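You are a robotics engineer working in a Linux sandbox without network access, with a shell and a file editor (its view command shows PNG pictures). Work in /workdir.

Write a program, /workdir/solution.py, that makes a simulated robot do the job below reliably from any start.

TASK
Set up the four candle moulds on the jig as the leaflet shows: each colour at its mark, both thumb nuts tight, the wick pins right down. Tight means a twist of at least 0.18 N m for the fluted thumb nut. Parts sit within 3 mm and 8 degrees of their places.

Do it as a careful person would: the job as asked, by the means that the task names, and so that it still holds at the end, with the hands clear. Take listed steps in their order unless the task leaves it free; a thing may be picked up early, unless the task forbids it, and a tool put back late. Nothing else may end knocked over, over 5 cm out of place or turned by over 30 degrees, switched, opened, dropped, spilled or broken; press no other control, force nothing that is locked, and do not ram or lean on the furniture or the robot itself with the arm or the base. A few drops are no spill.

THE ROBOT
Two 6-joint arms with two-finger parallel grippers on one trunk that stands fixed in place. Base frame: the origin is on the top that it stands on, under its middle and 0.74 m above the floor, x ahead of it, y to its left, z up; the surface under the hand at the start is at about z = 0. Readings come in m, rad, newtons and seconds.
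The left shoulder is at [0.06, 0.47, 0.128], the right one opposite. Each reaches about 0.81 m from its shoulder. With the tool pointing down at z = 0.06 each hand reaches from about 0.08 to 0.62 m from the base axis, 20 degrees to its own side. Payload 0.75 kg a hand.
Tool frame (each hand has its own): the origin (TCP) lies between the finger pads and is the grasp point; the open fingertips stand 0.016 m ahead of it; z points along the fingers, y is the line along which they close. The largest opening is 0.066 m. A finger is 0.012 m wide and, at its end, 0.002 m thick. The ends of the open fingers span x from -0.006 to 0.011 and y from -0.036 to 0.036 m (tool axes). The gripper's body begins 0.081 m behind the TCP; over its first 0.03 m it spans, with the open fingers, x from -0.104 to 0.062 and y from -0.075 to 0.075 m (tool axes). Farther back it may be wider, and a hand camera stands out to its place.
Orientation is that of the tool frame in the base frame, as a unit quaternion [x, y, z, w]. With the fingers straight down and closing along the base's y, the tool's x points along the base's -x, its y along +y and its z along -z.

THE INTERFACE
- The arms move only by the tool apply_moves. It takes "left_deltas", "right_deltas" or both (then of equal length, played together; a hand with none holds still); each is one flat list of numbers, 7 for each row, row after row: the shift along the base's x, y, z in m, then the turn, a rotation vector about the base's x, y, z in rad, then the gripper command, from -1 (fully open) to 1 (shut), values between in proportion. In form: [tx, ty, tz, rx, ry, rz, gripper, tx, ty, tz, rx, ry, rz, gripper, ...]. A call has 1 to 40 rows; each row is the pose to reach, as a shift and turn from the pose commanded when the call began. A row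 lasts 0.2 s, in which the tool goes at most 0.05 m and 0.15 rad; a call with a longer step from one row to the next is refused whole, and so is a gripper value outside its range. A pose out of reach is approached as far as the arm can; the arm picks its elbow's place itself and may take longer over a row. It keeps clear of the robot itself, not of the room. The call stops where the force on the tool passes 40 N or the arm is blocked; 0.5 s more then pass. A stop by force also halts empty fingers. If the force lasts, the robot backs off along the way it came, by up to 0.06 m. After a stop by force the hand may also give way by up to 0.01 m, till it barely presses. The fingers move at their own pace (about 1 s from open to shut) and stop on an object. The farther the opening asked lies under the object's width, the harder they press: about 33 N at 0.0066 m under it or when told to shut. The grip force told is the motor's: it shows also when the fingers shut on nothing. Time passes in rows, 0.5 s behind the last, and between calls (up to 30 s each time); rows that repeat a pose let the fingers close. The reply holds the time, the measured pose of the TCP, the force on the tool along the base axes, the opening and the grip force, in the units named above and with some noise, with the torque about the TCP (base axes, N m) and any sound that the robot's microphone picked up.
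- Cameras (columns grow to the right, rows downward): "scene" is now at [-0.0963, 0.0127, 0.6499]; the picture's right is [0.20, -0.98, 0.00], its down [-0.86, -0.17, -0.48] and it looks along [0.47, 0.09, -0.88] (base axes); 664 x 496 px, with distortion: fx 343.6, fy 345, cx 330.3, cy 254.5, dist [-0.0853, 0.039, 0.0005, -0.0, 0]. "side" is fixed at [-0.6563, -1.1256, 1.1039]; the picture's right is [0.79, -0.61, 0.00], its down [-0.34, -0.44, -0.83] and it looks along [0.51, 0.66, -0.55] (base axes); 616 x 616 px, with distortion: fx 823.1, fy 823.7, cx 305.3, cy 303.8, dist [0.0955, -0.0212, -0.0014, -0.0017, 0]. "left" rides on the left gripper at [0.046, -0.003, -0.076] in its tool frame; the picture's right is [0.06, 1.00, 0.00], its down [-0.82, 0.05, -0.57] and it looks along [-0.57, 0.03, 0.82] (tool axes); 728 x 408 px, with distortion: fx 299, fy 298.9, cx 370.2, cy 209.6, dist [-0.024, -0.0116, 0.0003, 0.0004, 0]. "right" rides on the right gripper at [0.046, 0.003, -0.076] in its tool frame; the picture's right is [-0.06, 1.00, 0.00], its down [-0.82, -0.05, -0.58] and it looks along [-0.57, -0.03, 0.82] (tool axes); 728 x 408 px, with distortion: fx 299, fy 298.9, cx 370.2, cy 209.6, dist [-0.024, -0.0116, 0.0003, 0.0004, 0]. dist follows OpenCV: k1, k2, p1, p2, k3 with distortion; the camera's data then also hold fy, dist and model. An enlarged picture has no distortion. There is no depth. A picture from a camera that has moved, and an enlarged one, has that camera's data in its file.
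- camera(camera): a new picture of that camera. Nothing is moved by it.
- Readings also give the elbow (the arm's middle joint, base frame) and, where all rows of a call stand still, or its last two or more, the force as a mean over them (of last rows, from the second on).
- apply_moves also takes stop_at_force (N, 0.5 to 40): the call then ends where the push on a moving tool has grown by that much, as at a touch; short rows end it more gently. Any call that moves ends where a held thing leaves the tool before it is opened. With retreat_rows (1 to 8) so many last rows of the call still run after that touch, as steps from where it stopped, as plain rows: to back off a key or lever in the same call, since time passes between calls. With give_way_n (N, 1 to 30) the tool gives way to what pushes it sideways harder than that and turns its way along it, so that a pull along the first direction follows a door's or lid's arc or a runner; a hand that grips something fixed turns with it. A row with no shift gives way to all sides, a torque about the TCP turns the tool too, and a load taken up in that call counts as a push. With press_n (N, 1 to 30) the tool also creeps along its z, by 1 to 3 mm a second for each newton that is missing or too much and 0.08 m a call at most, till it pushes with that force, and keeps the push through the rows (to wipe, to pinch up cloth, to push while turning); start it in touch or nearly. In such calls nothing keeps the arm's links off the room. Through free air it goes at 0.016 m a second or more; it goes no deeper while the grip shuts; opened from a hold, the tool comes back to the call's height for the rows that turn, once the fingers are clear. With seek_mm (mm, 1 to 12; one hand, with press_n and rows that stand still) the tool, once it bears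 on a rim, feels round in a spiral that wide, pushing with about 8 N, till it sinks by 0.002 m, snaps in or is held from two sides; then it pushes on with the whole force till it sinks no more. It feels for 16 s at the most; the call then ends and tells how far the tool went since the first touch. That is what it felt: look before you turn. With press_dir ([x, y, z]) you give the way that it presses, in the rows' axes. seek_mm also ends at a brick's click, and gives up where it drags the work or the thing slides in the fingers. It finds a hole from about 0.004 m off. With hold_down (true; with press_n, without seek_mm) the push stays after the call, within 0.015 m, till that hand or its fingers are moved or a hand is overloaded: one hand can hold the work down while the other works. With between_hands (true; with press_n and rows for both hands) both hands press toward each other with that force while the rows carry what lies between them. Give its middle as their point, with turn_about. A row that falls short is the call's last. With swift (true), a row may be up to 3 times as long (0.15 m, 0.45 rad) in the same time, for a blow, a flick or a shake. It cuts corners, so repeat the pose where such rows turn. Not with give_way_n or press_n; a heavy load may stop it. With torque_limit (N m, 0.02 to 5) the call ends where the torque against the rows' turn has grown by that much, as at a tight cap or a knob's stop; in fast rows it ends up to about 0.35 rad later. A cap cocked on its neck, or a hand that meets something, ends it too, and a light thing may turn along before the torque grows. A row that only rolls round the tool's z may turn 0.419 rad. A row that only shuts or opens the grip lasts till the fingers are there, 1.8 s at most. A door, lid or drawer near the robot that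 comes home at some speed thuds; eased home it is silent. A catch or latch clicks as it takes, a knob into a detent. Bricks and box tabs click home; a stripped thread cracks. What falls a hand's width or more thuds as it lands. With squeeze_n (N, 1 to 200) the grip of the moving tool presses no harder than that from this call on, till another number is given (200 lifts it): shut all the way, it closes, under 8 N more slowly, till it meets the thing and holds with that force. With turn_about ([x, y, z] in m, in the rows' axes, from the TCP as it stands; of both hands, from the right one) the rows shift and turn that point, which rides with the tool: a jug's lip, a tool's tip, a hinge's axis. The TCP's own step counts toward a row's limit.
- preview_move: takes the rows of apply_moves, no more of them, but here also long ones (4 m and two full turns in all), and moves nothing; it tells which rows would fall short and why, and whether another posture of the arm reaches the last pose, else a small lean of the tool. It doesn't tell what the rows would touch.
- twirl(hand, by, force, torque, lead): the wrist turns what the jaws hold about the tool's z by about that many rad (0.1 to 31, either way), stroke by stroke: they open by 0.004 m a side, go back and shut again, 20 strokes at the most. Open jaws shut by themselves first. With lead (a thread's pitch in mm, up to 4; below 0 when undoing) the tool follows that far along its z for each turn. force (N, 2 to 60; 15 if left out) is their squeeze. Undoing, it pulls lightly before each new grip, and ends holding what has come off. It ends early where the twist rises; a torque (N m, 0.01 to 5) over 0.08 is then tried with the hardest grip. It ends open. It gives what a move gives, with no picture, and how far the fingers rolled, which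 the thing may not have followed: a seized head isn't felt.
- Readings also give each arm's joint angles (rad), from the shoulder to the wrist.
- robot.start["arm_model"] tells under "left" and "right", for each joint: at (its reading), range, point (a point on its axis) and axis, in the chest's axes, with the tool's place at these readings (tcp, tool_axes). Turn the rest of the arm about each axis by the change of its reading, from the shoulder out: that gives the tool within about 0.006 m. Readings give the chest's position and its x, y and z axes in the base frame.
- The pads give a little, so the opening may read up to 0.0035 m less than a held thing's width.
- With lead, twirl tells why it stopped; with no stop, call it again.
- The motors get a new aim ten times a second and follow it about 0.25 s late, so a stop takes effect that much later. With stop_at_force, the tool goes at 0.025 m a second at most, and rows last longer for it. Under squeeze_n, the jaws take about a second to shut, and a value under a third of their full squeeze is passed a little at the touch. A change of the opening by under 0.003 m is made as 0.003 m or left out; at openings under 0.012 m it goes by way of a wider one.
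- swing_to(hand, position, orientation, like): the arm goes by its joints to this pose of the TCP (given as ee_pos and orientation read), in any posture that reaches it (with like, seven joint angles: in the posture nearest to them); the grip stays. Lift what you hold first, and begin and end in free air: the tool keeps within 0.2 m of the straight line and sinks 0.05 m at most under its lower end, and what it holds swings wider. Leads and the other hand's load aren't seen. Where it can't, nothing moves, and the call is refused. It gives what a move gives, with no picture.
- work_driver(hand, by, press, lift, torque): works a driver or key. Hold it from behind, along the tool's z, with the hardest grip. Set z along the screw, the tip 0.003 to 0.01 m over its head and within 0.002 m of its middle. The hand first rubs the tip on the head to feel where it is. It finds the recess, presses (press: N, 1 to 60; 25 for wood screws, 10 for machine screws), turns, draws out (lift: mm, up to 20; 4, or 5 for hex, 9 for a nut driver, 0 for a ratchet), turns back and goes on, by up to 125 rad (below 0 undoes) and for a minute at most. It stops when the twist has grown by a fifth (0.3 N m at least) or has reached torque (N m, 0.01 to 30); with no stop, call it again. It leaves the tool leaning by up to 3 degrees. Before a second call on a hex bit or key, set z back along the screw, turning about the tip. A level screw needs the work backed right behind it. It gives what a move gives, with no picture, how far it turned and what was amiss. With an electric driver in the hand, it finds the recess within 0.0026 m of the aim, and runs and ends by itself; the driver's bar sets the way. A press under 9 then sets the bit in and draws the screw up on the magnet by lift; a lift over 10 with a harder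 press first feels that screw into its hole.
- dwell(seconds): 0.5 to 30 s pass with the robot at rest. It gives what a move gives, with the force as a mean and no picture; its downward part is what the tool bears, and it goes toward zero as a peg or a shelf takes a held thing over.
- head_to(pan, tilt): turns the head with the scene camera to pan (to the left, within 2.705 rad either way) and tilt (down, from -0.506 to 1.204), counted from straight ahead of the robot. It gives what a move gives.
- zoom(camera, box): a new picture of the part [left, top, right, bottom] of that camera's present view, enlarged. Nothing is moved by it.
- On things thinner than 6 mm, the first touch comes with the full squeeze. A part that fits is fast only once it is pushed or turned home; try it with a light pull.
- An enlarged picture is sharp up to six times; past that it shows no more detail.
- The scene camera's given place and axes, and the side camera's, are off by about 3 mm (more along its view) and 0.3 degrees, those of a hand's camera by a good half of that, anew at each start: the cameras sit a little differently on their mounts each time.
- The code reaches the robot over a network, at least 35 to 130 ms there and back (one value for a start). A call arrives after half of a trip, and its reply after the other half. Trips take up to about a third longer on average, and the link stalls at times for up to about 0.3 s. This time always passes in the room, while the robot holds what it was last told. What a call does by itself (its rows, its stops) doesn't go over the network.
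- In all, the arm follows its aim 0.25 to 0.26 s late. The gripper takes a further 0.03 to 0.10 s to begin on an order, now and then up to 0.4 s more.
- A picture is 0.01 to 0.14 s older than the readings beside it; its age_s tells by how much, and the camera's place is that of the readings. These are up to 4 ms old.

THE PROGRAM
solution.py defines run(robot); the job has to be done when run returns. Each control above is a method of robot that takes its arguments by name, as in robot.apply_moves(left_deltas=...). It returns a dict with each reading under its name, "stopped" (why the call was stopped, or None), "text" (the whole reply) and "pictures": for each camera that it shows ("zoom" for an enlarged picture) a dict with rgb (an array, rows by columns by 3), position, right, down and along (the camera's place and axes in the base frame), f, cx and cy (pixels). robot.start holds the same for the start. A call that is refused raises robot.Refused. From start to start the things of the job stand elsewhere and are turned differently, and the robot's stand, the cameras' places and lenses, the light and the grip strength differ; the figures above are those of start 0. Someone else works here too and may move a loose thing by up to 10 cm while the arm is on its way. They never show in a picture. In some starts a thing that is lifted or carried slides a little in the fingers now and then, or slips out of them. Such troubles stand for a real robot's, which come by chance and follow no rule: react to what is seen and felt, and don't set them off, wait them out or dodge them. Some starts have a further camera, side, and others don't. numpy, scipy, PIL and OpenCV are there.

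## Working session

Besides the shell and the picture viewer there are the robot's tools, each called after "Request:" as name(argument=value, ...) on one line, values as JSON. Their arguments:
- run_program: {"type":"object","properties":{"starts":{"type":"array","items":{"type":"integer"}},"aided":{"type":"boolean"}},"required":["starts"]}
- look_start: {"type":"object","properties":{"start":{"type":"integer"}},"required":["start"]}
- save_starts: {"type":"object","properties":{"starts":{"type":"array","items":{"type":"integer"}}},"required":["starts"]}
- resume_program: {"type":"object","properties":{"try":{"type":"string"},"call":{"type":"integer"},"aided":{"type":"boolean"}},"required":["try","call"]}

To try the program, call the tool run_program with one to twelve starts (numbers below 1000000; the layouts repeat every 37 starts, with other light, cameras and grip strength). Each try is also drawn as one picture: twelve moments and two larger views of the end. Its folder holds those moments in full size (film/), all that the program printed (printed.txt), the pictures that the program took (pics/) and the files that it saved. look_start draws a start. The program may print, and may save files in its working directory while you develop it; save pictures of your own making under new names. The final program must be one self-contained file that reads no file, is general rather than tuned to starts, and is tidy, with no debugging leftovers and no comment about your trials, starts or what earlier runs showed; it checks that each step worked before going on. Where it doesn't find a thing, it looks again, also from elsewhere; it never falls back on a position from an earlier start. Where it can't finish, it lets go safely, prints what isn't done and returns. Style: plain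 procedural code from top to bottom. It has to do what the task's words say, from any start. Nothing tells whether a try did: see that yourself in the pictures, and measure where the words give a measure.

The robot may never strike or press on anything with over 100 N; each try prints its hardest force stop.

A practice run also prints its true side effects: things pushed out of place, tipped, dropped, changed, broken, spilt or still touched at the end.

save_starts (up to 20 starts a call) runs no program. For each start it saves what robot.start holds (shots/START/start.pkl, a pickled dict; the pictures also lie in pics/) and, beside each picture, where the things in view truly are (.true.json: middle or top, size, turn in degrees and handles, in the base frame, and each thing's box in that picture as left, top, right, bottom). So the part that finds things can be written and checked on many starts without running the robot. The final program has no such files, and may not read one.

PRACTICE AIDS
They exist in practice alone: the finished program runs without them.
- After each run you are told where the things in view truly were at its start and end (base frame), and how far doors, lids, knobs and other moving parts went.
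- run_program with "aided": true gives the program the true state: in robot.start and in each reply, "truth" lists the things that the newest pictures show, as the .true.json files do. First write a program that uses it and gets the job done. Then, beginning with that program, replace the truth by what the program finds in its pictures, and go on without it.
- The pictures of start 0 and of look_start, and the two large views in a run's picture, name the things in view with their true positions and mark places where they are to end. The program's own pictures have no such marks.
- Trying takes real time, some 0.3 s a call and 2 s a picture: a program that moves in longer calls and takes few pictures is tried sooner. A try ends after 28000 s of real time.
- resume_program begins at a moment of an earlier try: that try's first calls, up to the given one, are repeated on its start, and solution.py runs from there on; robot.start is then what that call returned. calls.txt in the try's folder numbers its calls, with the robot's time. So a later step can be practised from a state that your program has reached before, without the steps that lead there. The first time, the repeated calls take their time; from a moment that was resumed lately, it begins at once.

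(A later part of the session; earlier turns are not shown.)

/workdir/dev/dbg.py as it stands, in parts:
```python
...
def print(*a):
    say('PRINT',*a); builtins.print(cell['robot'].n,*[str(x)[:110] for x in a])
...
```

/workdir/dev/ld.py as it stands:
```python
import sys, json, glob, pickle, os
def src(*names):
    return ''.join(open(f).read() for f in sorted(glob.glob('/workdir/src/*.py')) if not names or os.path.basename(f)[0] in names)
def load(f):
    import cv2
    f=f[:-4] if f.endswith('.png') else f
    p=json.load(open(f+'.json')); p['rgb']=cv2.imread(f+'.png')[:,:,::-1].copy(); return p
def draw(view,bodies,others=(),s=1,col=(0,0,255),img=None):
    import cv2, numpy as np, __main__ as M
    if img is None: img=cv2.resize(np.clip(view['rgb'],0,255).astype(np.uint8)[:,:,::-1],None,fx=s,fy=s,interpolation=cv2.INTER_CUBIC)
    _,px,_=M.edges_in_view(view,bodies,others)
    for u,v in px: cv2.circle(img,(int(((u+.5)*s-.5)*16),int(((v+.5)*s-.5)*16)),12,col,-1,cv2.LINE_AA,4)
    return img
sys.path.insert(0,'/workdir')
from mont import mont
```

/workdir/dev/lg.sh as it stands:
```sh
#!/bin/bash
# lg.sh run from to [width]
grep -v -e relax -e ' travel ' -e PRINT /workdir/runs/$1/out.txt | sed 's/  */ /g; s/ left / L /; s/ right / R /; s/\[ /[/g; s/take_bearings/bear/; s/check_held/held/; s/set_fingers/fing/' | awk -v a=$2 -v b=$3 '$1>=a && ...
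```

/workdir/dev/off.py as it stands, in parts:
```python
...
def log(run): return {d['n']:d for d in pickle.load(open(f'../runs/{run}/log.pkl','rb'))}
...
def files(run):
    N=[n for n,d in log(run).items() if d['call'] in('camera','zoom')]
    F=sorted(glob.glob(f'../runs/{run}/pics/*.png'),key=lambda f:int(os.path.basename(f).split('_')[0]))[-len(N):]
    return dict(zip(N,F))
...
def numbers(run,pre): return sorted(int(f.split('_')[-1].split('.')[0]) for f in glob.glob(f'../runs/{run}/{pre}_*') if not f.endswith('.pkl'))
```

Request:
run_program(starts=[41,42,44,45,48,51,52,53,55,76,84,86])

```text
start 41: the program ran to its end; ended at 1424 s after 1130 calls; force stops 0; side effects: none; picture: runs/023_start41/film.png
truly, at the start (base frame, m): round mould seal middle [0.512, -0.299, 0.004], turned -147.0 degrees; round mould tube middle [0.269, 0.37, 0.035], turned -81.0 degrees; round centring cap middle [0.163, 0.172, 0.012], turned 67.0 degrees; wick pin middle [0.426, -0.151, 0.058], turned -90.0 degrees; square mould seal middle [0.06, -0.133, 0.004], turned 104.0 degrees; square mould tube middle [0.351, 0.495, 0.035], turned 148.0 degrees; square centring cap middle [0.361, 0.591, 0.012], turned 120.0 degrees; wick pin middle [0.426, -0.191, 0.058], turned -90.0 degrees; hexagonal mould seal middle [0.468, 0.223, 0.004], turned -111.0 degrees; hexagonal mould tube middle [0.145, 0.075, 0.035], turned 132.0 degrees; hexagonal centring cap middle [0.131, -0.076, 0.012], turned -178.0 degrees; wick pin middle [0.426, -0.231, 0.058], turned -90.0 degrees; octagonal mould seal middle [0.495, 0.502, 0.004], turned 146.0 degrees; octagonal mould tube middle [0.376, 0.411, 0.035], turned 98.0 degrees; octagonal centring cap middle [0.226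, -0.288, 0.012], turned -34.0 degrees; wick pin middle [0.426, -0.271, 0.058], turned -90.0 degrees
truly, at the end (base frame, m): round mould seal middle [0.29, 0.228, 0.02], turned -101.0 degrees; round mould tube middle [0.29, 0.227, 0.059], turned -106.0 degrees; round centring cap middle [0.291, 0.227, 0.1], turned 95.0 degrees; wick pin middle [0.291, -0.027, 0.076], turned -46.0 degrees; square mould seal middle [0.29, 0.138, 0.02], turned -90.0 degrees; square mould tube middle [0.29, 0.138, 0.059], turned 90.0 degrees; square centring cap middle [0.291, 0.138, 0.099], turned 0.0 degrees; wick pin middle [0.291, 0.062, 0.076], turned -45.0 degrees; hexagonal mould seal middle [0.29, 0.062, 0.02], turned -150.0 degrees; hexagonal mould tube middle [0.29, 0.062, 0.059], turned 150.0 degrees; hexagonal centring cap middle [0.291, 0.062, 0.099], turned -150.0 degrees; wick pin middle [0.291, 0.139, 0.076], turned -166.0 degrees; octagonal mould seal middle [0.29, -0.029, 0.02], turned -180.0 degrees; octagonal mould tube middle [0.29, -0.028, 0.059], turned 45.0 degrees; octagonal centring cap middle [0.29, -0.027, 0.099], turned -45.0 degrees; wick pin middle [0.291, 0.227, 0.076], turned 135.0 degrees
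285 Trouble: the purple tube is not where it was.
735 Trouble: the fingers have not closed on the nut.
1130 All four moulds are set up.
t 1423

start 42: the program ran to its end; ended at 1297 s after 1001 calls; force stops 0; side effects: none; picture: runs/023_start42/film.png
truly, at the start (base frame, m): round mould seal middle [0.107, -0.272, 0.004], turned -61.0 degrees; round mould tube middle [0.129, 0.117, 0.035], turned -169.0 degrees; round centring cap middle [0.368, 0.105, 0.012], turned 128.0 degrees; wick pin middle [0.426, -0.251, 0.058], turned -90.0 degrees; square mould seal middle [0.222, -0.299, 0.004], turned -43.0 degrees; square mould tube middle [0.47, 0.223, 0.035], turned 163.0 degrees; square centring cap middle [0.368, 0.187, 0.012], turned 140.0 degrees; wick pin middle [0.426, -0.291, 0.058], turned -90.0 degrees; hexagonal mould seal middle [0.167, 0.236, 0.004], turned -152.0 degrees; hexagonal mould tube middle [0.455, 0.142, 0.035], turned -47.0 degrees; hexagonal centring cap middle [0.547, -0.437, 0.012], turned 13.0 degrees; wick pin middle [0.426, -0.331, 0.058], turned -90.0 degrees; octagonal mould seal middle [0.153, -0.005, 0.004], turned -172.0 degrees; octagonal mould tube middle [0.498, 0.392, 0.035], turned 72.0 degrees; octagonal centring cap middle [0.495, -0.245, 0.012], turned -155.0 degrees; wick pin middle [0.426, -0.371, 0.058], turned -90.0 degrees
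truly, at the end (base frame, m): round mould seal middle [0.29, 0.127, 0.02], turned -99.0 degrees; round mould tube middle [0.29, 0.127, 0.059], turned -171.0 degrees; round centring cap middle [0.29, 0.128, 0.1], turned 53.0 degrees; wick pin middle [0.291, -0.038, 0.076], turned -61.0 degrees; square mould seal middle [0.29, 0.038, 0.02], turned -90.0 degrees; square mould tube middle [0.29, 0.038, 0.059], turned 180.0 degrees; square centring cap middle [0.291, 0.039, 0.099], turned -1.0 degrees; wick pin middle [0.291, -0.128, 0.076], turned -30.0 degrees; hexagonal mould seal middle [0.29, -0.038, 0.02], turned -150.0 degrees; hexagonal mould tube middle [0.29, -0.038, 0.059], turned -30.0 degrees; hexagonal centring cap middle [0.29, -0.038, 0.1], turned 90.0 degrees; wick pin middle [0.291, 0.038, 0.076], turned -14.0 degrees; octagonal mould seal middle [0.29, -0.128, 0.02], turned -180.0 degrees; octagonal mould tube middle [0.29, -0.128, 0.059], turned 0.0 degrees; octagonal centring cap middle [0.291, -0.128, 0.099], turned -90.0 degrees; wick pin middle [0.291, 0.128, 0.076], turned -45.0 degrees
211 Trouble: the pink tube is not where it was.
1001 All four moulds are set up.
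t 1296

start 44: the program ran to its end; ended at 1281 s after 991 calls; force stops 0; side effects: none; picture: runs/023_start44/film.png
truly, at the start (base frame, m): round mould seal middle [0.383, -0.443, 0.004], turned -10.0 degrees; round mould tube middle [0.55, 0.285, 0.035], turned 62.0 degrees; round centring cap middle [0.467, 0.059, 0.012], turned -176.0 degrees; wick pin middle [0.426, -0.251, 0.058], turned -90.0 degrees; square mould seal middle [0.248, -0.385, 0.004], turned 140.0 degrees; square mould tube middle [0.385, 0.353, 0.035], turned -36.0 degrees; square centring cap middle [0.507, 0.367, 0.012], turned -161.0 degrees; wick pin middle [0.426, -0.291, 0.058], turned -90.0 degrees; hexagonal mould seal middle [0.256, 0.412, 0.004], turned 51.0 degrees; hexagonal mould tube middle [0.398, 0.143, 0.035], turned 36.0 degrees; hexagonal centring cap middle [0.202, 0.018, 0.012], turned 42.0 degrees; wick pin middle [0.426, -0.331, 0.058], turned -90.0 degrees; octagonal mould seal middle [0.255, 0.243, 0.004], turned -7.0 degrees; octagonal mould tube middle [0.505, 0.189, 0.035], turned -143.0 degrees; octagonal centring cap middle [0.502, -0.218, 0.012], turned -97.0 degrees; wick pin middle [0.426, -0.371, 0.058], turned -90.0 degrees
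truly, at the end (base frame, m): round mould seal middle [0.29, 0.128, 0.02], turned 70.0 degrees; round mould tube middle [0.291, 0.128, 0.059], turned 17.0 degrees; round centring cap middle [0.291, 0.128, 0.099], turned -178.0 degrees; wick pin middle [0.29, -0.038, 0.076], turned 134.0 degrees; square mould seal middle [0.29, 0.038, 0.02], turned 91.0 degrees; square mould tube middle [0.29, 0.038, 0.059], turned -90.0 degrees; square centring cap middle [0.291, 0.038, 0.099], turned 90.0 degrees; wick pin middle [0.289, -0.128, 0.076], turned -30.0 degrees; hexagonal mould seal middle [0.29, -0.038, 0.02], turned 149.0 degrees; hexagonal mould tube middle [0.29, -0.038, 0.059], turned 30.0 degrees; hexagonal centring cap middle [0.291, -0.038, 0.1], turned 90.0 degrees; wick pin middle [0.291, 0.038, 0.076], turned -31.0 degrees; octagonal mould seal middle [0.29, -0.128, 0.02], turned -45.0 degrees; octagonal mould tube middle [0.29, -0.128, 0.059], turned -180.0 degrees; octagonal centring cap middle [0.29, -0.128, 0.099], turned -135.0 degrees; wick pin middle [0.291, 0.127, 0.076], turned 151.0 degrees
150 Trouble: the pink seal is not where it was.
991 All four moulds are set up.
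t 1280

start 45: the program ran to its end; ended at 1238 s after 921 calls; force stops 0; side effects: none; picture: runs/023_start45/film.png
truly, at the start (base frame, m): round mould seal middle [0.477, -0.463, 0.004], turned -60.0 degrees; round mould tube middle [0.464, -0.011, 0.035], turned 61.0 degrees; round centring cap middle [0.31, 0.47, 0.012], turned -45.0 degrees; wick pin middle [0.376, -0.301, 0.058], turned -90.0 degrees; square mould seal middle [0.466, -0.313, 0.004], turned 148.0 degrees; square mould tube middle [0.283, 0.279, 0.035], turned -28.0 degrees; square centring cap middle [0.411, 0.088, 0.012], turned -29.0 degrees; wick pin middle [0.376, -0.341, 0.058], turned -90.0 degrees; hexagonal mould seal middle [0.217, 0.375, 0.004], turned -170.0 degrees; hexagonal mould tube middle [0.413, 0.255, 0.035], turned -39.0 degrees; hexagonal centring cap middle [0.048, -0.272, 0.012], turned 177.0 degrees; wick pin middle [0.376, -0.381, 0.058], turned -90.0 degrees; octagonal mould seal middle [0.189, 0.15, 0.004], turned 124.0 degrees; octagonal mould tube middle [0.457, 0.166, 0.035], turned 171.0 degrees; octagonal centring cap middle [0.112, -0.062, 0.012], turned -130.0 degrees; wick pin middle [0.376, -0.421, 0.058], turned -90.0 degrees
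truly, at the end (base frame, m): round mould seal middle [0.24, 0.078, 0.02], turned -101.0 degrees; round mould tube middle [0.24, 0.078, 0.059], turned 92.0 degrees; round centring cap middle [0.24, 0.078, 0.1], turned -120.0 degrees; wick pin middle [0.241, -0.011, 0.076], turned -58.0 degrees; square mould seal middle [0.24, -0.013, 0.02], turned -90.0 degrees; square mould tube middle [0.24, -0.012, 0.059], turned -90.0 degrees; square centring cap middle [0.24, -0.011, 0.099], turned -90.0 degrees; wick pin middle [0.24, -0.087, 0.076], turned -61.0 degrees; hexagonal mould seal middle [0.24, -0.089, 0.02], turned -89.0 degrees; hexagonal mould tube middle [0.24, -0.088, 0.059], turned -90.0 degrees; hexagonal centring cap middle [0.24, -0.088, 0.1], turned 150.0 degrees; wick pin middle [0.24, -0.178, 0.076], turned -15.0 degrees; octagonal mould seal middle [0.241, -0.178, 0.02], turned 90.0 degrees; octagonal mould tube middle [0.24, -0.178, 0.059], turned 45.0 degrees; octagonal centring cap middle [0.24, -0.177, 0.099], turned -180.0 degrees; wick pin middle [0.24, 0.078, 0.076], turned -30.0 degrees
921 All four moulds are set up.
t 1236

start 48: the program ran to its end; ended at 1373 s after 1021 calls; force stops 0; side effects: none; picture: runs/023_start48/film.png
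truly, at the start (base frame, m): round mould seal middle [0.179, -0.228, 0.004], turned 154.0 degrees; round mould tube middle [0.139, 0.089, 0.035], turned -85.0 degrees; round centring cap middle [0.256, 0.358, 0.012], turned -93.0 degrees; wick pin middle [0.426, -0.201, 0.058], turned -90.0 degrees; square mould seal middle [0.535, -0.408, 0.004], turned -146.0 degrees; square mould tube middle [0.122, 0.285, 0.035], turned 96.0 degrees; square centring cap middle [0.454, 0.313, 0.012], turned -103.0 degrees; wick pin middle [0.426, -0.241, 0.058], turned -90.0 degrees; hexagonal mould seal middle [0.445, 0.43, 0.004], turned -84.0 degrees; hexagonal mould tube middle [0.511, 0.162, 0.035], turned -17.0 degrees; hexagonal centring cap middle [0.564, -0.204, 0.012], turned 115.0 degrees; wick pin middle [0.426, -0.281, 0.058], turned -90.0 degrees; octagonal mould seal middle [0.396, 0.24, 0.004], turned 8.0 degrees; octagonal mould tube middle [0.301, 0.285, 0.035], turned -100.0 degrees; octagonal centring cap middle [0.162, -0.047, 0.012], turned -5.0 degrees; wick pin middle [0.426, -0.321, 0.058], turned -90.0 degrees
truly, at the end (base frame, m): round mould seal middle [0.29, 0.177, 0.02], turned 160.0 degrees; round mould tube middle [0.291, 0.178, 0.059], turned -71.0 degrees; round centring cap middle [0.291, 0.177, 0.099], turned -124.0 degrees; wick pin middle [0.291, 0.177, 0.076], turned -90.0 degrees; square mould seal middle [0.29, 0.087, 0.02], turned -90.0 degrees; square mould tube middle [0.29, 0.088, 0.059], turned 89.0 degrees; square centring cap middle [0.291, 0.087, 0.099], turned 179.0 degrees; wick pin middle [0.29, -0.078, 0.076], turned -30.0 degrees; hexagonal mould seal middle [0.29, 0.012, 0.02], turned -150.0 degrees; hexagonal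 mould tube middle [0.29, 0.012, 0.059], turned -30.0 degrees; hexagonal centring cap middle [0.29, 0.012, 0.099], turned 150.0 degrees; wick pin middle [0.291, 0.013, 0.076], turned -45.0 degrees; octagonal mould seal middle [0.29, -0.078, 0.02], turned -45.0 degrees; octagonal mould tube middle [0.29, -0.078, 0.059], turned -135.0 degrees; octagonal centring cap middle [0.29, -0.078, 0.1], turned -45.0 degrees; wick pin middle [0.291, 0.088, 0.076], turned -165.0 degrees
1021 All four moulds are set up.
t 1372

start 51: the program ran to its end; ended at 1450 s after 1098 calls; force stops 0; side effects: none; picture: runs/023_start51/film.png
truly, at the start (base frame, m): round mould seal middle [0.136, -0.248, 0.004], turned -160.0 degrees; round mould tube middle [0.325, 0.225, 0.035], turned -141.0 degrees; round centring cap middle [0.497, 0.042, 0.012], turned 162.0 degrees; wick pin middle [0.426, -0.251, 0.058], turned -90.0 degrees; square mould seal middle [0.324, -0.372, 0.004], turned 91.0 degrees; square mould tube middle [0.394, 0.314, 0.035], turned -18.0 degrees; square centring cap middle [0.321, 0.482, 0.012], turned -47.0 degrees; wick pin middle [0.426, -0.291, 0.058], turned -90.0 degrees; hexagonal mould seal middle [0.155, 0.19, 0.004], turned 71.0 degrees; hexagonal mould tube middle [0.615, 0.312, 0.035], turned -150.0 degrees; hexagonal centring cap middle [0.483, -0.44, 0.012], turned 50.0 degrees; wick pin middle [0.426, -0.331, 0.058], turned -90.0 degrees; octagonal mould seal middle [0.237, 0.367, 0.004], turned -87.0 degrees; octagonal mould tube middle [0.14, 0.077, 0.035], turned 129.0 degrees; octagonal centring cap middle [0.113, -0.05, 0.012], turned 170.0 degrees; wick pin middle [0.426, -0.371, 0.058], turned -90.0 degrees
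truly, at the end (base frame, m): round mould seal middle [0.291, 0.128, 0.02], turned 103.0 degrees; round mould tube middle [0.29, 0.128, 0.059], turned -155.0 degrees; round centring cap middle [0.29, 0.128, 0.1], turned 145.0 degrees; wick pin middle [0.291, -0.037, 0.076], turned 135.0 degrees; square mould seal middle [0.29, 0.038, 0.02], turned 180.0 degrees; square mould tube middle [0.29, 0.038, 0.059], turned -90.0 degrees; square centring cap middle [0.29, 0.038, 0.099], turned 180.0 degrees; wick pin middle [0.291, -0.127, 0.076], turned -30.0 degrees; hexagonal mould seal middle [0.29, -0.039, 0.02], turned 90.0 degrees; hexagonal mould tube middle [0.29, -0.038, 0.059], turned 151.0 degrees; hexagonal centring cap middle [0.291, -0.038, 0.1], turned 152.0 degrees; wick pin middle [0.291, 0.039, 0.076], turned -43.0 degrees; octagonal mould seal middle [0.29, -0.128, 0.02], turned -134.0 degrees; octagonal mould tube middle [0.29, -0.128, 0.059], turned 91.0 degrees; octagonal centring cap middle [0.29, -0.128, 0.099], turned 135.0 degrees; wick pin middle [0.291, 0.128, 0.076], turned -29.0 degrees
184 Trouble: the pink seal is not where it was.
589 Trouble: the right arm was stopped: stopped in row 1 (right hand): the held thing left the tool; the commanded
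590 Trouble: the nut has slipped out of the fingers.
1098 All four moulds are set up.
t 1448

start 52: the program ran to its end; ended at 1282 s after 978 calls; force stops 0; side effects: none; picture: runs/023_start52/film.png
truly, at the start (base frame, m): round mould seal middle [0.543, -0.327, 0.004], turned -102.0 degrees; round mould tube middle [0.518, 0.0, 0.035], turned -53.0 degrees; round centring cap middle [0.166, 0.361, 0.012], turned -27.0 degrees; wick pin middle [0.426, -0.251, 0.058], turned -90.0 degrees; square mould seal middle [0.353, -0.435, 0.004], turned -155.0 degrees; square mould tube middle [0.393, 0.11, 0.035], turned 64.0 degrees; square centring cap middle [0.179, -0.107, 0.012], turned 87.0 degrees; wick pin middle [0.426, -0.291, 0.058], turned -90.0 degrees; hexagonal mould seal middle [0.502, 0.311, 0.004], turned 153.0 degrees; hexagonal mould tube middle [0.493, 0.133, 0.035], turned 144.0 degrees; hexagonal centring cap middle [0.189, -0.304, 0.012], turned 88.0 degrees; wick pin middle [0.426, -0.331, 0.058], turned -90.0 degrees; octagonal mould seal middle [0.411, 0.464, 0.004], turned 120.0 degrees; octagonal mould tube middle [0.444, 0.229, 0.035], turned -109.0 degrees; octagonal centring cap middle [0.612, -0.252, 0.012], turned -89.0 degrees; wick pin middle [0.426, -0.371, 0.058], turned -90.0 degrees
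truly, at the end (base frame, m): round mould seal middle [0.29, 0.128, 0.02], turned -55.0 degrees; round mould tube middle [0.29, 0.127, 0.059], turned -68.0 degrees; round centring cap middle [0.291, 0.127, 0.1], turned -44.0 degrees; wick pin middle [0.29, -0.037, 0.076], turned -59.0 degrees; square mould seal middle [0.29, 0.039, 0.02], turned -90.0 degrees; square mould tube middle [0.29, 0.038, 0.059], turned 0.0 degrees; square centring cap middle [0.291, 0.038, 0.099], turned 90.0 degrees; wick pin middle [0.29, -0.128, 0.076], turned -30.0 degrees; hexagonal mould seal middle [0.29, -0.039, 0.02], turned 90.0 degrees; hexagonal mould tube middle [0.29, -0.038, 0.059], turned 150.0 degrees; hexagonal centring cap middle [0.291, -0.038, 0.1], turned 90.0 degrees; wick pin middle [0.291, 0.038, 0.076], turned -30.0 degrees; octagonal mould seal middle [0.29, -0.128, 0.02], turned 45.0 degrees; octagonal mould tube middle [0.29, -0.128, 0.059], turned 180.0 degrees; octagonal centring cap middle [0.29, -0.127, 0.099], turned -91.0 degrees; wick pin middle [0.291, 0.127, 0.076], turned 149.0 degrees
978 All four moulds are set up.
t 1281

start 53: the program ran to its end; ended at 1375 s after 1013 calls; force stops 0; side effects: none; picture: runs/023_start53/film.png
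truly, at the start (base frame, m): round mould seal middle [0.163, -0.362, 0.004], turned -62.0 degrees; round mould tube middle [0.099, 0.209, 0.035], turned -78.0 degrees; round centring cap middle [0.413, 0.456, 0.012], turned 161.0 degrees; wick pin middle [0.376, -0.201, 0.058], turned -90.0 degrees; square mould seal middle [0.431, -0.311, 0.004], turned 163.0 degrees; square mould tube middle [0.375, 0.559, 0.035], turned 45.0 degrees; square centring cap middle [0.177, 0.382, 0.012], turned -36.0 degrees; wick pin middle [0.376, -0.241, 0.058], turned -90.0 degrees; hexagonal mould seal middle [0.272, 0.383, 0.004], turned 170.0 degrees; hexagonal mould tube middle [0.133, -0.002, 0.035], turned -61.0 degrees; hexagonal centring cap middle [0.241, -0.225, 0.012], turned -75.0 degrees; wick pin middle [0.376, -0.281, 0.058], turned -90.0 degrees; octagonal mould seal middle [0.399, 0.305, 0.004], turned 41.0 degrees; octagonal mould tube middle [0.324, 0.484, 0.035], turned -90.0 degrees; octagonal centring cap middle [0.138, -0.081, 0.012], turned -173.0 degrees; wick pin middle [0.376, -0.321, 0.058], turned -90.0 degrees
truly, at the end (base frame, m): round mould seal middle [0.24, 0.178, 0.02], turned 149.0 degrees; round mould tube middle [0.24, 0.178, 0.059], turned -63.0 degrees; round centring cap middle [0.241, 0.178, 0.099], turned 100.0 degrees; wick pin middle [0.241, 0.178, 0.076], turned -54.0 degrees; square mould seal middle [0.241, 0.088, 0.02], turned 90.0 degrees; square mould tube middle [0.241, 0.088, 0.059], turned -90.0 degrees; square centring cap middle [0.24, 0.088, 0.1], turned -91.0 degrees; wick pin middle [0.24, -0.079, 0.076], turned -30.0 degrees; hexagonal mould seal middle [0.239, 0.011, 0.02], turned 150.0 degrees; hexagonal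 mould tube middle [0.24, 0.012, 0.059], turned -30.0 degrees; hexagonal centring cap middle [0.241, 0.012, 0.1], turned -90.0 degrees; wick pin middle [0.241, 0.012, 0.076], turned -45.0 degrees; octagonal mould seal middle [0.24, -0.078, 0.02], turned 135.0 degrees; octagonal mould tube middle [0.24, -0.078, 0.059], turned -180.0 degrees; octagonal centring cap middle [0.24, -0.078, 0.099], turned -180.0 degrees; wick pin middle [0.241, 0.089, 0.076], turned -31.0 degrees
1013 All four moulds are set up.
t 1373

start 55: the program ran to its end; ended at 1306 s after 958 calls; force stops 0; side effects: none; picture: runs/023_start55/film.png
truly, at the start (base frame, m): round mould seal middle [0.375, -0.177, 0.004], turned -122.0 degrees; round mould tube middle [0.452, 0.024, 0.035], turned -79.0 degrees; round centring cap middle [0.041, 0.255, 0.012], turned -172.0 degrees; wick pin middle [0.376, -0.251, 0.058], turned -90.0 degrees; square mould seal middle [0.551, -0.321, 0.004], turned 157.0 degrees; square mould tube middle [0.409, 0.142, 0.035], turned -105.0 degrees; square centring cap middle [0.126, 0.077, 0.012], turned -4.0 degrees; wick pin middle [0.376, -0.291, 0.058], turned -90.0 degrees; hexagonal mould seal middle [0.278, 0.305, 0.004], turned -61.0 degrees; hexagonal mould tube middle [0.36, 0.368, 0.035], turned 84.0 degrees; hexagonal centring cap middle [0.468, -0.274, 0.012], turned 142.0 degrees; wick pin middle [0.376, -0.331, 0.058], turned -90.0 degrees; octagonal mould seal middle [0.556, 0.293, 0.004], turned -13.0 degrees; octagonal mould tube middle [0.21, 0.43, 0.035], turned 87.0 degrees; octagonal centring cap middle [0.127, -0.08, 0.012], turned -150.0 degrees; wick pin middle [0.376, -0.371, 0.058], turned -90.0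 degrees
truly, at the end (base frame, m): round mould seal middle [0.241, 0.128, 0.02], turned -112.0 degrees; round mould tube middle [0.24, 0.128, 0.059], turned -110.0 degrees; round centring cap middle [0.241, 0.128, 0.1], turned -142.0 degrees; wick pin middle [0.241, 0.128, 0.076], turned -59.0 degrees; square mould seal middle [0.24, 0.037, 0.02], turned -90.0 degrees; square mould tube middle [0.24, 0.038, 0.059], turned 180.0 degrees; square centring cap middle [0.24, 0.038, 0.099], turned -1.0 degrees; wick pin middle [0.24, -0.127, 0.076], turned -30.0 degrees; hexagonal mould seal middle [0.24, -0.038, 0.02], turned -90.0 degrees; hexagonal mould tube middle [0.24, -0.038, 0.059], turned 30.0 degrees; hexagonal centring cap middle [0.241, -0.038, 0.1], turned -150.0 degrees; wick pin middle [0.241, -0.037, 0.076], turned -45.0 degrees; octagonal mould seal middle [0.24, -0.128, 0.02], turned 180.0 degrees; octagonal mould tube middle [0.24, -0.128, 0.059], turned 135.0 degrees; octagonal centring cap middle [0.24, -0.128, 0.099], turned -180.0 degrees; wick pin middle [0.241, 0.038, 0.076], turned -45.0 degrees
958 All four moulds are set up.
t 1304

start 76: the program ran to its end; ended at 1299 s after 1017 calls; force stops 0; side effects: none; picture: runs/023_start76/film.png
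truly, at the start (base frame, m): round mould seal middle [0.361, -0.532, 0.004], turned -24.0 degrees; round mould tube middle [0.609, 0.191, 0.035], turned -161.0 degrees; round centring cap middle [0.407, 0.041, 0.012], turned -162.0 degrees; wick pin middle [0.426, -0.351, 0.058], turned -90.0 degrees; square mould seal middle [0.028, -0.26, 0.004], turned -39.0 degrees; square mould tube middle [0.453, 0.335, 0.035], turned -19.0 degrees; square centring cap middle [0.172, 0.065, 0.012], turned -135.0 degrees; wick pin middle [0.426, -0.391, 0.058], turned -90.0 degrees; hexagonal mould seal middle [0.309, 0.171, 0.004], turned 32.0 degrees; hexagonal mould tube middle [0.492, 0.173, 0.035], turned -125.0 degrees; hexagonal centring cap middle [0.133, -0.177, 0.012], turned 40.0 degrees; wick pin middle [0.426, -0.431, 0.058], turned -90.0 degrees; octagonal mould seal middle [0.135, -0.07, 0.004], turned -79.0 degrees; octagonal mould tube middle [0.406, 0.15, 0.035], turned -75.0 degrees; octagonal centring cap middle [0.521, -0.304, 0.012], turned -8.0 degrees; wick pin middle [0.426, -0.471, 0.058], turned -90.0 degrees
truly, at the end (base frame, m): round mould seal middle [0.291, 0.028, 0.02], turned -48.0 degrees; round mould tube middle [0.29, 0.027, 0.059], turned 168.0 degrees; round centring cap middle [0.29, 0.028, 0.1], turned -176.0 degrees; wick pin middle [0.29, -0.228, 0.076], turned -29.0 degrees; square mould seal middle [0.29, -0.062, 0.02], turned -90.0 degrees; square mould tube middle [0.29, -0.062, 0.059], turned -90.0 degrees; square centring cap middle [0.291, -0.061, 0.099], turned -90.0 degrees; wick pin middle [0.29, -0.137, 0.076], turned -59.0 degrees; hexagonal mould seal middle [0.29, -0.138, 0.02], turned 30.0 degrees; hexagonal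 mould tube middle [0.29, -0.138, 0.059], turned 150.0 degrees; hexagonal centring cap middle [0.29, -0.138, 0.1], turned 30.0 degrees; wick pin middle [0.291, -0.061, 0.076], turned -46.0 degrees; octagonal mould seal middle [0.29, -0.228, 0.02], turned -90.0 degrees; octagonal mould tube middle [0.29, -0.228, 0.059], turned -135.0 degrees; octagonal centring cap middle [0.291, -0.228, 0.099], turned -135.0 degrees; wick pin middle [0.29, 0.028, 0.076], turned -31.0 degrees
500 Trouble: the right arm was stopped: stopped in row 8 (right hand): the held thing left the tool; the commanded
501 Trouble: the bar has slipped out of the fingers.
1017 All four moulds are set up.
t 1297

start 84: the program ran to its end; ended at 1384 s after 1070 calls; force stops 0; side effects: none; picture: runs/023_start84/film.png
truly, at the start (base frame, m): round mould seal middle [0.11, -0.061, 0.004], turned 161.0 degrees; round mould tube middle [0.513, 0.143, 0.035], turned 95.0 degrees; round centring cap middle [0.153, 0.598, 0.012], turned 4.0 degrees; wick pin middle [0.426, -0.051, 0.058], turned -90.0 degrees; square mould seal middle [0.528, -0.243, 0.004], turned -164.0 degrees; square mould tube middle [0.529, 0.508, 0.035], turned -147.0 degrees; square centring cap middle [0.491, 0.375, 0.012], turned -168.0 degrees; wick pin middle [0.426, -0.091, 0.058], turned -90.0 degrees; hexagonal mould seal middle [0.306, 0.673, 0.004], turned 117.0 degrees; hexagonal mould tube middle [0.382, 0.525, 0.035], turned 41.0 degrees; hexagonal centring cap middle [0.238, -0.087, 0.012], turned 179.0 degrees; wick pin middle [0.426, -0.131, 0.058], turned -90.0 degrees; octagonal mould seal middle [0.325, 0.42, 0.004], turned -164.0 degrees; octagonal mould tube middle [0.405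, 0.344, 0.035], turned 37.0 degrees; octagonal centring cap middle [0.151, 0.083, 0.012], turned 18.0 degrees; wick pin middle [0.426, -0.171, 0.058], turned -90.0 degrees
truly, at the end (base frame, m): round mould seal middle [0.291, 0.328, 0.02], turned 131.0 degrees; round mould tube middle [0.291, 0.328, 0.059], turned -162.0 degrees; round centring cap middle [0.291, 0.327, 0.1], turned -104.0 degrees; wick pin middle [0.291, 0.327, 0.076], turned -104.0 degrees; square mould seal middle [0.29, 0.238, 0.02], turned 91.0 degrees; square mould tube middle [0.29, 0.237, 0.059], turned 0.0 degrees; square centring cap middle [0.291, 0.237, 0.099], turned 180.0 degrees; wick pin middle [0.291, 0.237, 0.076], turned -135.0 degrees; hexagonal mould seal middle [0.29, 0.162, 0.02], turned 30.0 degrees; hexagonal mould tube middle [0.29, 0.162, 0.059], turned -30.0 degrees; hexagonal centring cap middle [0.29, 0.162, 0.099], turned -150.0 degrees; wick pin middle [0.29, 0.072, 0.076], turned -59.0 degrees; octagonal mould seal middle [0.289, 0.072, 0.02], turned 46.0 degrees; octagonal mould tube middle [0.29, 0.072, 0.059], turned -45.0 degrees; octagonal centring cap middle [0.29, 0.072, 0.1], turned 45.0 degrees; wick pin middle [0.29, 0.162, 0.076], turned -135.0 degrees
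97 Trouble: the left arm was stopped: stopped in row 16 (left hand): the held thing left the tool; the commanded 
98 Trouble: the purple seal has slipped out of the fingers.
1070 All four moulds are set up.
t 1382

start 86: the program ran to its end; ended at 1628 s after 971 calls; force stops 0; side effects: none; picture: runs/023_start86/film.png
truly, at the start (base frame, m): round mould seal middle [0.303, -0.402, 0.004], turned 79.0 degrees; round mould tube middle [0.455, 0.118, 0.035], turned 139.0 degrees; round centring cap middle [0.568, 0.323, 0.012], turned 9.0 degrees; wick pin middle [0.426, -0.251, 0.058], turned -90.0 degrees; square mould seal middle [0.155, -0.323, 0.004], turned 45.0 degrees; square mould tube middle [0.345, 0.382, 0.035], turned 107.0 degrees; square centring cap middle [0.366, 0.13, 0.012], turned -1.0 degrees; wick pin middle [0.426, -0.291, 0.058], turned -90.0 degrees; hexagonal mould seal middle [0.127, 0.025, 0.004], turned 20.0 degrees; hexagonal mould tube middle [0.08, 0.261, 0.035], turned -119.0 degrees; hexagonal centring cap middle [0.319, -0.236, 0.012], turned -21.0 degrees; wick pin middle [0.426, -0.331, 0.058], turned -90.0 degrees; octagonal mould seal middle [0.172, 0.218, 0.004], turned -150.0 degrees; octagonal mould tube middle [0.52, 0.016, 0.035], turned 150.0 degrees; octagonal centring cap middle [0.569, -0.355, 0.012], turned 178.0 degrees; wick pin middle [0.426, -0.371, 0.058], turned -90.0 degrees
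truly, at the end (base frame, m): round mould seal middle [0.291, 0.128, 0.02], turned -103.0 degrees; round mould tube middle [0.291, 0.128, 0.059], turned 122.0 degrees; round centring cap middle [0.291, 0.127, 0.099], turned -36.0 degrees; wick pin middle [0.426, -0.251, 0.058], turned -90.0 degrees; square mould seal middle [0.29, 0.038, 0.02], turned 0.0 degrees; square mould tube middle [0.29, 0.038, 0.059], turned 0.0 degrees; square centring cap middle [0.29, 0.037, 0.099], turned 90.0 degrees; wick pin middle [0.426, -0.291, 0.058], turned -90.0 degrees; hexagonal mould seal middle [0.29, -0.038, 0.02], turned 31.0 degrees; hexagonal mould tube middle [0.29, -0.038, 0.059], turned -90.0 degrees; hexagonal centring cap middle [0.29, -0.038, 0.099], turned -30.0 degrees; wick pin middle [0.426, -0.331, 0.058], turned -90.0 degrees; octagonal mould seal middle [0.29, -0.128, 0.02], turned -180.0 degrees; octagonal mould tube middle [0.29, -0.128, 0.059], turned 90.0 degrees; octagonal centring cap middle [0.291, -0.128, 0.099], turned -135.0 degrees; wick pin middle [0.426, -0.371, 0.058], turned -90.0 degrees
104 Trouble: the purple seal is not where it was.
269 Trouble: the left arm was stopped: stopped in row 5 (left hand): the held thing left the tool; the commanded p
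270 Trouble: the teal tube has slipped out of the fingers.
523 Trouble: the left arm was stopped: stopped in row 10 (left hand): the held thing left the tool; the commanded 
524 Trouble: the bar has slipped out of the fingers.
691 Trouble: no hand gets at a bar.
725 Trouble: no hand gets at a bar.
787 Trouble: no hand gets at a bar.
830 Trouble: no hand gets at a bar.
873 Trouble: no hand gets at a bar.
935 Trouble: no hand gets at a bar.
971 Not done: right bar, left nut, right nut, pink pin, teal pin, yellow pin, purple pin.
t 1628
```

```bash
cd /workdir/dev; bash lg.sh 023_start86 505 730 200 | grep -v " bear " | head -90
```

```text
512 603 survey missing []
512 603 ===== bar -> L bar left 2.49 tilt 16.0 cant 0.0 head -72.2 32.0 at [442.5 19.8 0. ] to [285.1 89.7 101. ]
515 613 measure L bar 1.00/1 arm [-0.1 -0.3 -0.1 0.1 0.0 0.0] part [442.3 19.3 -0.2] -72.2 0.1
516 614 glide L moved [3.98 -8.0 -33.9] off [1.1 0.5 -0.5 -0.0 0.0 0.0] F [-12.6, 13.9, -0.4] w 32.0
517 614 measure L bar 1.00/1 arm [-0.0 -0.0 -0.1 0.0 0. 0. ] part [442.4 19.3 -0.2] -72.1 0.1
518 616 glide L moved [1.09 -6.7 -19.7] off [0.2 -0.5 0.3 0.0 -0.0 -0.1] F [-10.8, 13.4, 0.9] w 32.0
520 617 fing L 0.00 w 19.4 N 23.1 moved [-0.5 0.4 -0.2 0.2 0.1 -0.0]
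522 618 held L 0.97/1 change [-0.0 0.1 -0.1 0.5 -0.0 -0.1] foot [2.9 0.1 18.8] axis [-15.5 0.5 -55.1]
523 621 HEARD thud
523 621 bring_over raised Trouble('the L arm was stopped: stopped in row 10 (left hand): the held thing left the tool; the commanded pose is now the measured one')
523 621 TROUBLE Trouble('the L arm was stopped: stopped in row 10 (left hand): the held thing left the tool; the commanded pose is now the measured one')
524 621 held raised Trouble('the bar has slipped out of the fingers')
526 623 fing L 12.00 w 12.1 N 0.1 moved [0.0 0.4 3.5 -0.0 -0.2 -0.0]
528 624 regain_command L True [0.37 -0. -0.0 -0.0 -0.0 0.0]
541 632 survey missing ['bar']
555 642 look_down_on [448.71 46.7 5. ] ('left', array([447.4, 358.8 , 230.1]))
561 655 look_down_on [441.13 46.1 14. ] ('right', array([442.9, -136.1, 245.0]))
562 655 fit_anyhow bar 0.38 point [441.1 46.1 14. ] [442.6 14.6 12.3] lean 82.4 low -0.9
562 655 examine bar [448.71 46.7 5. ] None
564 679 look_down_on [442.71 -16.2 5. ] ('right', array([444.7, -206.4, 245.3]))
570 692 look_down_on [435.21 -16.0 14. ] ('left', array([437.3, 166.9, 248.8]))
571 692 fit_anyhow bar 0.33 point [435.2 -16.0 14. ] [437.6 22.1 9.4] lean 42.5 low -4.2
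571 692 examine bar [442.71 -16.2 5. ] None
573 717 look_down_on [441.3 20.98 0. ] ('left', array([440.6, 218.6, 250.7]))
575 722 look_down_on [365.04 107.2 0. ] ('left', array([418.1, 201.2 , 267.7]))
581 742 look_down_on [304.16 -80.7 17. ] ('right', array([406.9, -78.1, 262.7]))
584 750 look_down_on [345.08 20.4 107. ] ('right', array([289.8, -74.8, 246.7 ]))
590 762 look_down_on [345.08 20.4 107. ] ('left', array([245.9 , 78.5 , 251.0]))
591 762 fit_anyhow bar 0.54 point [350.5 33.9 119. ] [429.4 37.3 24.0] lean 82.9 low -2.8
591 762 examine bar [298.71 -94.2 5. ] None
594 790 look_down_on [307.02 5.1 17. ] ('left', array([308.6, -22.4, 276.8]))
600 805 look_down_on [312.34 14.5 29. ] ('right', array([449.5, -223.6, 224.0]))
601 805 fit_anyhow bar 0.33 point [307.0 5.1 17. ] [332.9 9.0 49.1] lean 88.6 low 36.7
601 805 examine bar [301.71 -4.2 5. ] None
603 829 look_down_on [366.37 -92.7 0. ] ('right', array([420.7, -184.5 , 263.8]))
605 834 look_down_on [291.38 -80.7 122. ] ('right', array([263.2, -129.7 , 264.6]))
609 843 look_down_on [294.11 -82.9 125. ] ('right', array([345.3, -52.7, 264.9]))
610 843 fit_anyhow bar 0.46 point [291.3 -80.7 122. ] [301.3 -62.1 101.2] lean 91.1 low 42.7
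610 843 examine bar [184.71 4.7 5. ] None
616 884 look_down_on [-100.29 190.7 5. ] ('left', array([-153.7, 283.5, 265.9]))
619 892 look_down_on [98.95 47.2 104. ] ('left', array([156.8, 145.2, 249.4]))
622 896 look_down_on [98.95 47.2 104. ] ('left', array([214.6, 46.9, 252.5]))
623 896 fit_anyhow bar 0.35 point [104.9 42.8 107. ] [44.3 30.5 77.0] lean 69.6 low 21.7
623 896 examine bar [-100.29 190.7 5. ] None
628 933 look_down_on [477.7 -292. 0. ] ('right', array([424.39, -384.7, 264.9]))
632 943 look_down_on [607.71 241.7 5. ] ('left', array([452.7, 510.5, 230.6]))
635 950 look_down_on [552.71 53.7 83. ] ('left', array([376.7, 155.8, 230.3]))
637 952 look_down_on [578.09 140.5 47. ] ('left', array([360.1, 267.8, 230.6 ]))
639 955 look_down_on [586.55 169.4 35. ] ('left', array([353.2, 302.7, 229.1]))
639 955 examine bar [607.71 241.7 5. ] None
641 959 look_down_on [649.71 232.7 5. ] ('left', array([340.0, 232.2, 230.5]))
643 962 look_down_on [569.11 11.8 98. ] ('left', array([411.2, 103.4, 229.2]))
645 966 look_down_on [618.51 147.2 41. ] ('left', array([358.7, 147.7, 230.9]))
648 968 look_down_on [615.91 140.1 44. ] ('left', array([359.7, 140.7, 230.3]))
649 968 fit_anyhow bar 0.70 point [615.9 140.1 44. ] [631.1 131.4 47.9] lean 47.4 low 8.3
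649 968 examine bar [649.71 232.7 5. ] [631.1 131.4 47.9] lean 47.4 low 8.3
649 968 hunt bar False [631.11 131.4 47.9] lean 47.4 low 8.3
649 968 ===== bar -> table L 10.05 tilt 15.7 cant -10.0 head -87.0 32.0 at [374.3 15.2 0. ] to [115. -90. 0.]
652 998 measure L bar 0.89/1 arm [0.1 0.0 0.4 -0.0 -0.0 0. ] part [373.7 15.1 -0.0] -89.8 0.0
653 999 glide L moved [-7.71 -9.5 -32.6] off [0.1 -0.2 0.0 0.3 -0.3 -0.0] F [3.1, -2.7, 4.6] w 32.0
654 999 measure L bar 0.99/1 arm [-0.0 -0.0 -0.2 -0.0 -0.0 0. ] part [373.9 15.3 -0.0] -89.9 0.1
655 1001 glide L moved [-2.56 -5.1 -19.2 ] off [0.6 0.0 0.1 -0.0 -0.2 -0.2] F [2.5, -1.0, 6.4] w 31.9
657 1002 fing L 0.00 w 20.0 N 23.0 moved [0.3 0.2 1.0 0.0 0. -0.0]
659 1003 held L 0.88/1 change [-0.5 0.1 0.6 -1.8 -0.3 0.6 ] foot [2.4 0.1 23.4] axis [-15.4 -1.9 -55.1]
662 1009 held L 0.90/1 change [-0.0 0.3 0.2 -2.0 -0.1 0.6] foot [2.4 0.5 23.6] axis [-15.2 -4.1 -55.0]
662 1009 look_ahead R bar held off [-171.34 -13.8 63.7 0.7 -2.6 29.7]
663 1011 bring_over 0.83 tool [113.6 -86.2 23.2] tilt 15.6 head -59.3 q [-1.4 0.6 1.2 0.0 0.9 -0.4]
664 1011 held L 0.96/1 change [0.2 0.3 -0.3 -2.0 0.1 0.3 ] foot [2.6 0.8 23.3] axis [-15.3 -6.1 -54.8]
665 1013 glide L moved [-0.17 -1.3 -20.5] off [-0.9 -0.5 1.4 -0.0 0.0 0.0] F [0.2, -4.6, 6.6] w 19.6
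667 1015 fing L 33.00 w 32.6 N 0.1 moved [-0.4 0.1 -0.1 -0.0 0.2 0.0]
668 1016 ===== bar -> L bar left 1.22 tilt 8.0 cant 0.0 head -59.9 32.0 at [114.0 -90.5 -0. ] to [285.1 89.7 101. ]
670 1020 measure L bar 0.99/1 arm [0.3 -0.0 1.1 -0.0 0.1 -0.0] part [114.0 -89.9 0.3 ] -59.8 0.1
671 1022 glide L moved [1.48 -3.8 -34.2] off [-0.9 0.4 -0.1 0.1 0.0 0.1] F [-0.9, -3.9, 4.1] w 32.6
672 1022 measure L bar 0.99/1 arm [0.0 0.0 0.1 0.0 0.0 -0.0] part [114.0 -89.9 0.2] -59.8 0.1
673 1023 glide L moved [1.96 -1.7 -18.2] off [-0.1 0.8 -0.4 0.4 0.0 0.0] F [-0.3, -8.1, 11.7] w 32.6
675 1025 fing L 0.00 w 19.4 N 22.8 moved [-0.4 -1.0 2.0 -0.1 0.1 0.0]
677 1026 held L 0.95/1 change [-0.3 0.1 0.3 0.0 -0.3 0.1] foot [1.9 0.1 20.0] axis [-7.3 0.0 -56.8]
679 1031 held L 0.93/1 change [0.0 -0.0 -0.4 -0.0 0.0 0.0] foot [1.9 0.1 19.6] axis [-7.4 -0.0 -56.8]
679 1031 look_ahead L bar held off [-0.12 1.3 63.6 -0.1 0.2 -0.2]
680 1032 bring_over 0.26 tool [284.9 90.3 121.1] tilt 7.3 head -89.4 q [-1.0 0.2 1.4 -0.0 1.3 0.5]
681 1032 held L 0.89/1 change [-0.0 0. 0.1 0.0 -0.1 0.0] foot [1.9 0.1 19.7] axis [-7.2 0.0 -56.8]
681 1032 look_ahead L bar held off [1.62 0.5 45.7 0.1 -0.0 0.1]
682 1033 glide L moved [-1.99 -0.7 -8.3 ] off [-0.4 -0.2 -0.5 0.0 0.0 0.0] F [1.0, -2.4, 4.7] w 19.4
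683 1033 held L 0.93/1 change [-0.0 0.0 0.0 -0.1 -0.2 0.0] foot [1.9 0.1 19.7] axis [-7.0 -0.1 -56.8]
683 1033 look_ahead L bar held off [-0.46 -0.2 37.2 -0.1 -0.1 -0.0]
684 1034 glide L moved [0.28 -0.8 -4.6] off [-0.2 -1.1 0.0 -0.1 -0.0 -0.1] F [0.6, -3.2, 4.8] w 19.4
685 1036 glide L moved [-0.23 0.8 -12.7] off [-0.4 -0.2 -0.2 -0.2 -0.0 0.0] F [1.3, -2.8, 3.7] w 19.4
685 1036 enter True
686 1038 glide L moved [0.13 -0.4 -19.9] off [-0.3 -0.7 5.8 -0.6 -0.1 0.0] F [1.6, -4.2, 18.2] w 19.4
687 1038 held L 0.96/1 change [0.1 0.0 -0.2 -0.2 0.5 -0.0] foot [2.0 0.1 19.5] axis [-7.5 -0.3 -56.7]
```

View /workdir/runs/023_start86/film.png

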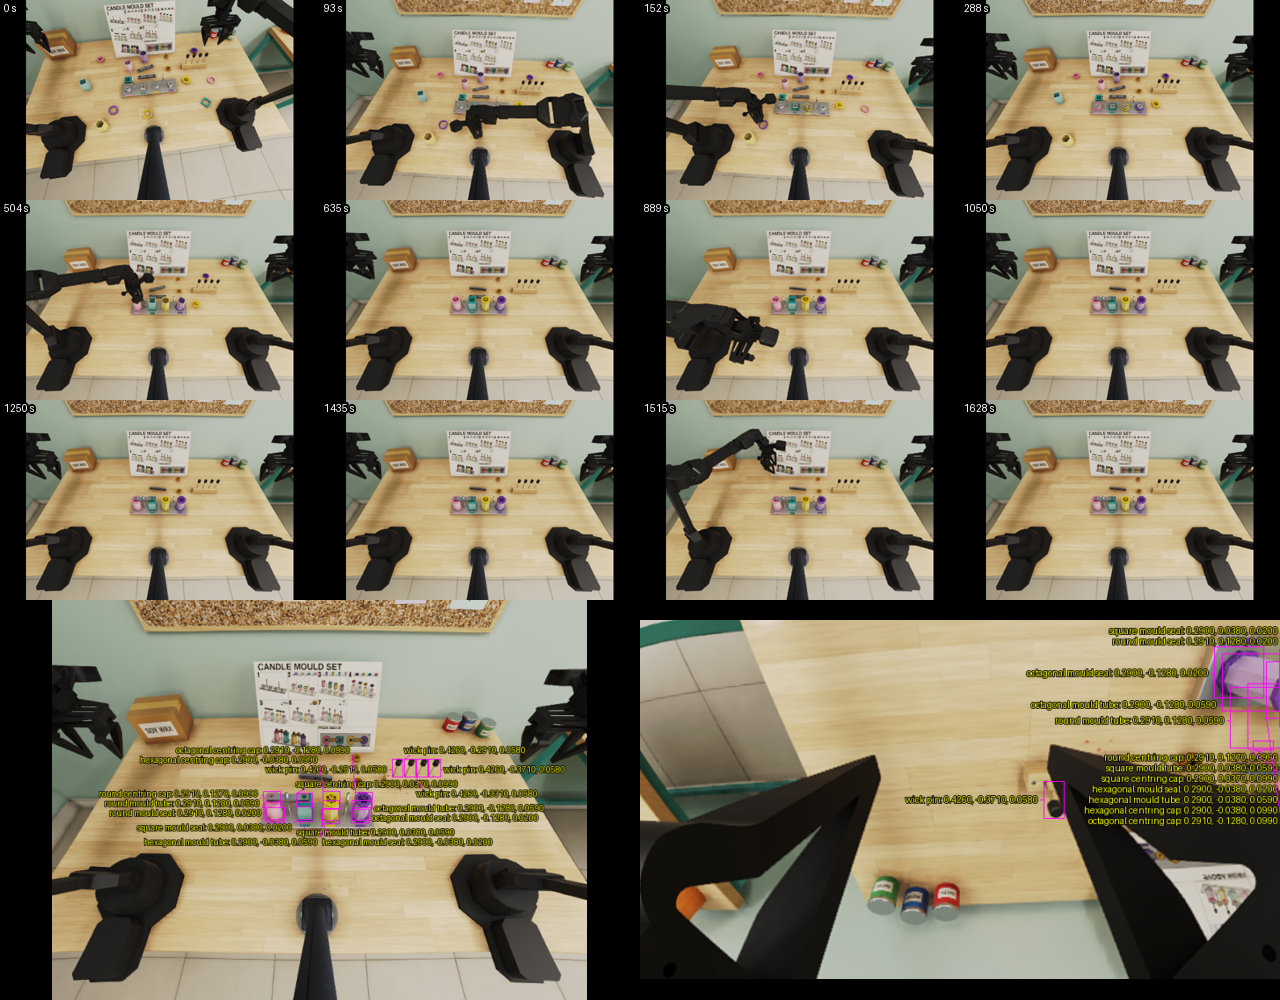

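```bash
cd /workdir/dev; cat ../mont.py; python3 - <<'EOF'
from off import *
run='023_start86'
F=files(run); L=log(run)
print([(n,L[n]['call']) for n in range(541,575) if n in F])
print(numbers(run,'state'))
ims=[cv2.imread(F[n]) for n in F if 553<=n<=571 and L[n]['call']=='zoom']
print([i.shape for i in ims])
ims=[cv2.resize(i,(728,408)) for i in ims]
cv2.imwrite('../pics/a.png',np.vstack([np.hstack(ims[:2]),np.hstack(ims[2:4])]))
EOF
```

```text
import sys, cv2, numpy as np
def mont(files, out, cols=3, w=None, label=True):
    ims=[cv2.imread(f) if isinstance(f,str) else f for f in files]
    if w: ims=[cv2.resize(i,(w,int(i.shape[0]*w/i.shape[1])),interpolation=cv2.INTER_AREA) for i in ims]
    H=max(i.shape[0] for i in ims); W=max(i.shape[1] for i in ims)
    rows=(len(ims)+cols-1)//cols
    o=np.zeros((rows*H,cols*W,3),np.uint8)
    for k,i in enumerate(ims):
        i=i.copy()
        if label and isinstance(files[k],str): cv2.putText(i,files[k].split('/')[-1][:-4],(3,14),0,0.5,(0,0,255),1,cv2.LINE_AA)
        o[k//cols*H:k//cols*H+i.shape[0],k%cols*W:k%cols*W+i.shape[1]]=i
    cv2.imwrite(out,o)
if __name__=='__main__':
    mont(sys.argv[4:],sys.argv[1],int(sys.argv[2]),int(sys.argv[3]) or None)
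[(541, 'zoom'), (543, 'camera'), (544, 'zoom'), (545, 'zoom'), (546, 'zoom'), (547, 'zoom'), (548, 'zoom'), (549, 'zoom'), (550, 'zoom'), (551, 'zoom'), (552, 'zoom'), (555, 'camera'), (556, 'zoom'), (561, 'camera'), (562, 'zoom'), (564, 'camera'), (565, 'zoom'), (570, 'camera'), (571, 'zoom'), (573, 'camera')]
[17, 58, 89, 104, 117, 147, 165, 235, 259, 269, 286, 305, 331, 362, 404, 427, 451, 477, 512, 523, 541, 562, 571, 591, 601, 610, 623, 649, 668, 691, 704, 725, 738, 759, 768, 787, 800, 821, 830, 843, 864, 873, 886, 907, 916, 935, 948, 969, 971]
[(409, 728, 3), (409, 728, 3), (409, 728, 3), (409, 728, 3)]
```

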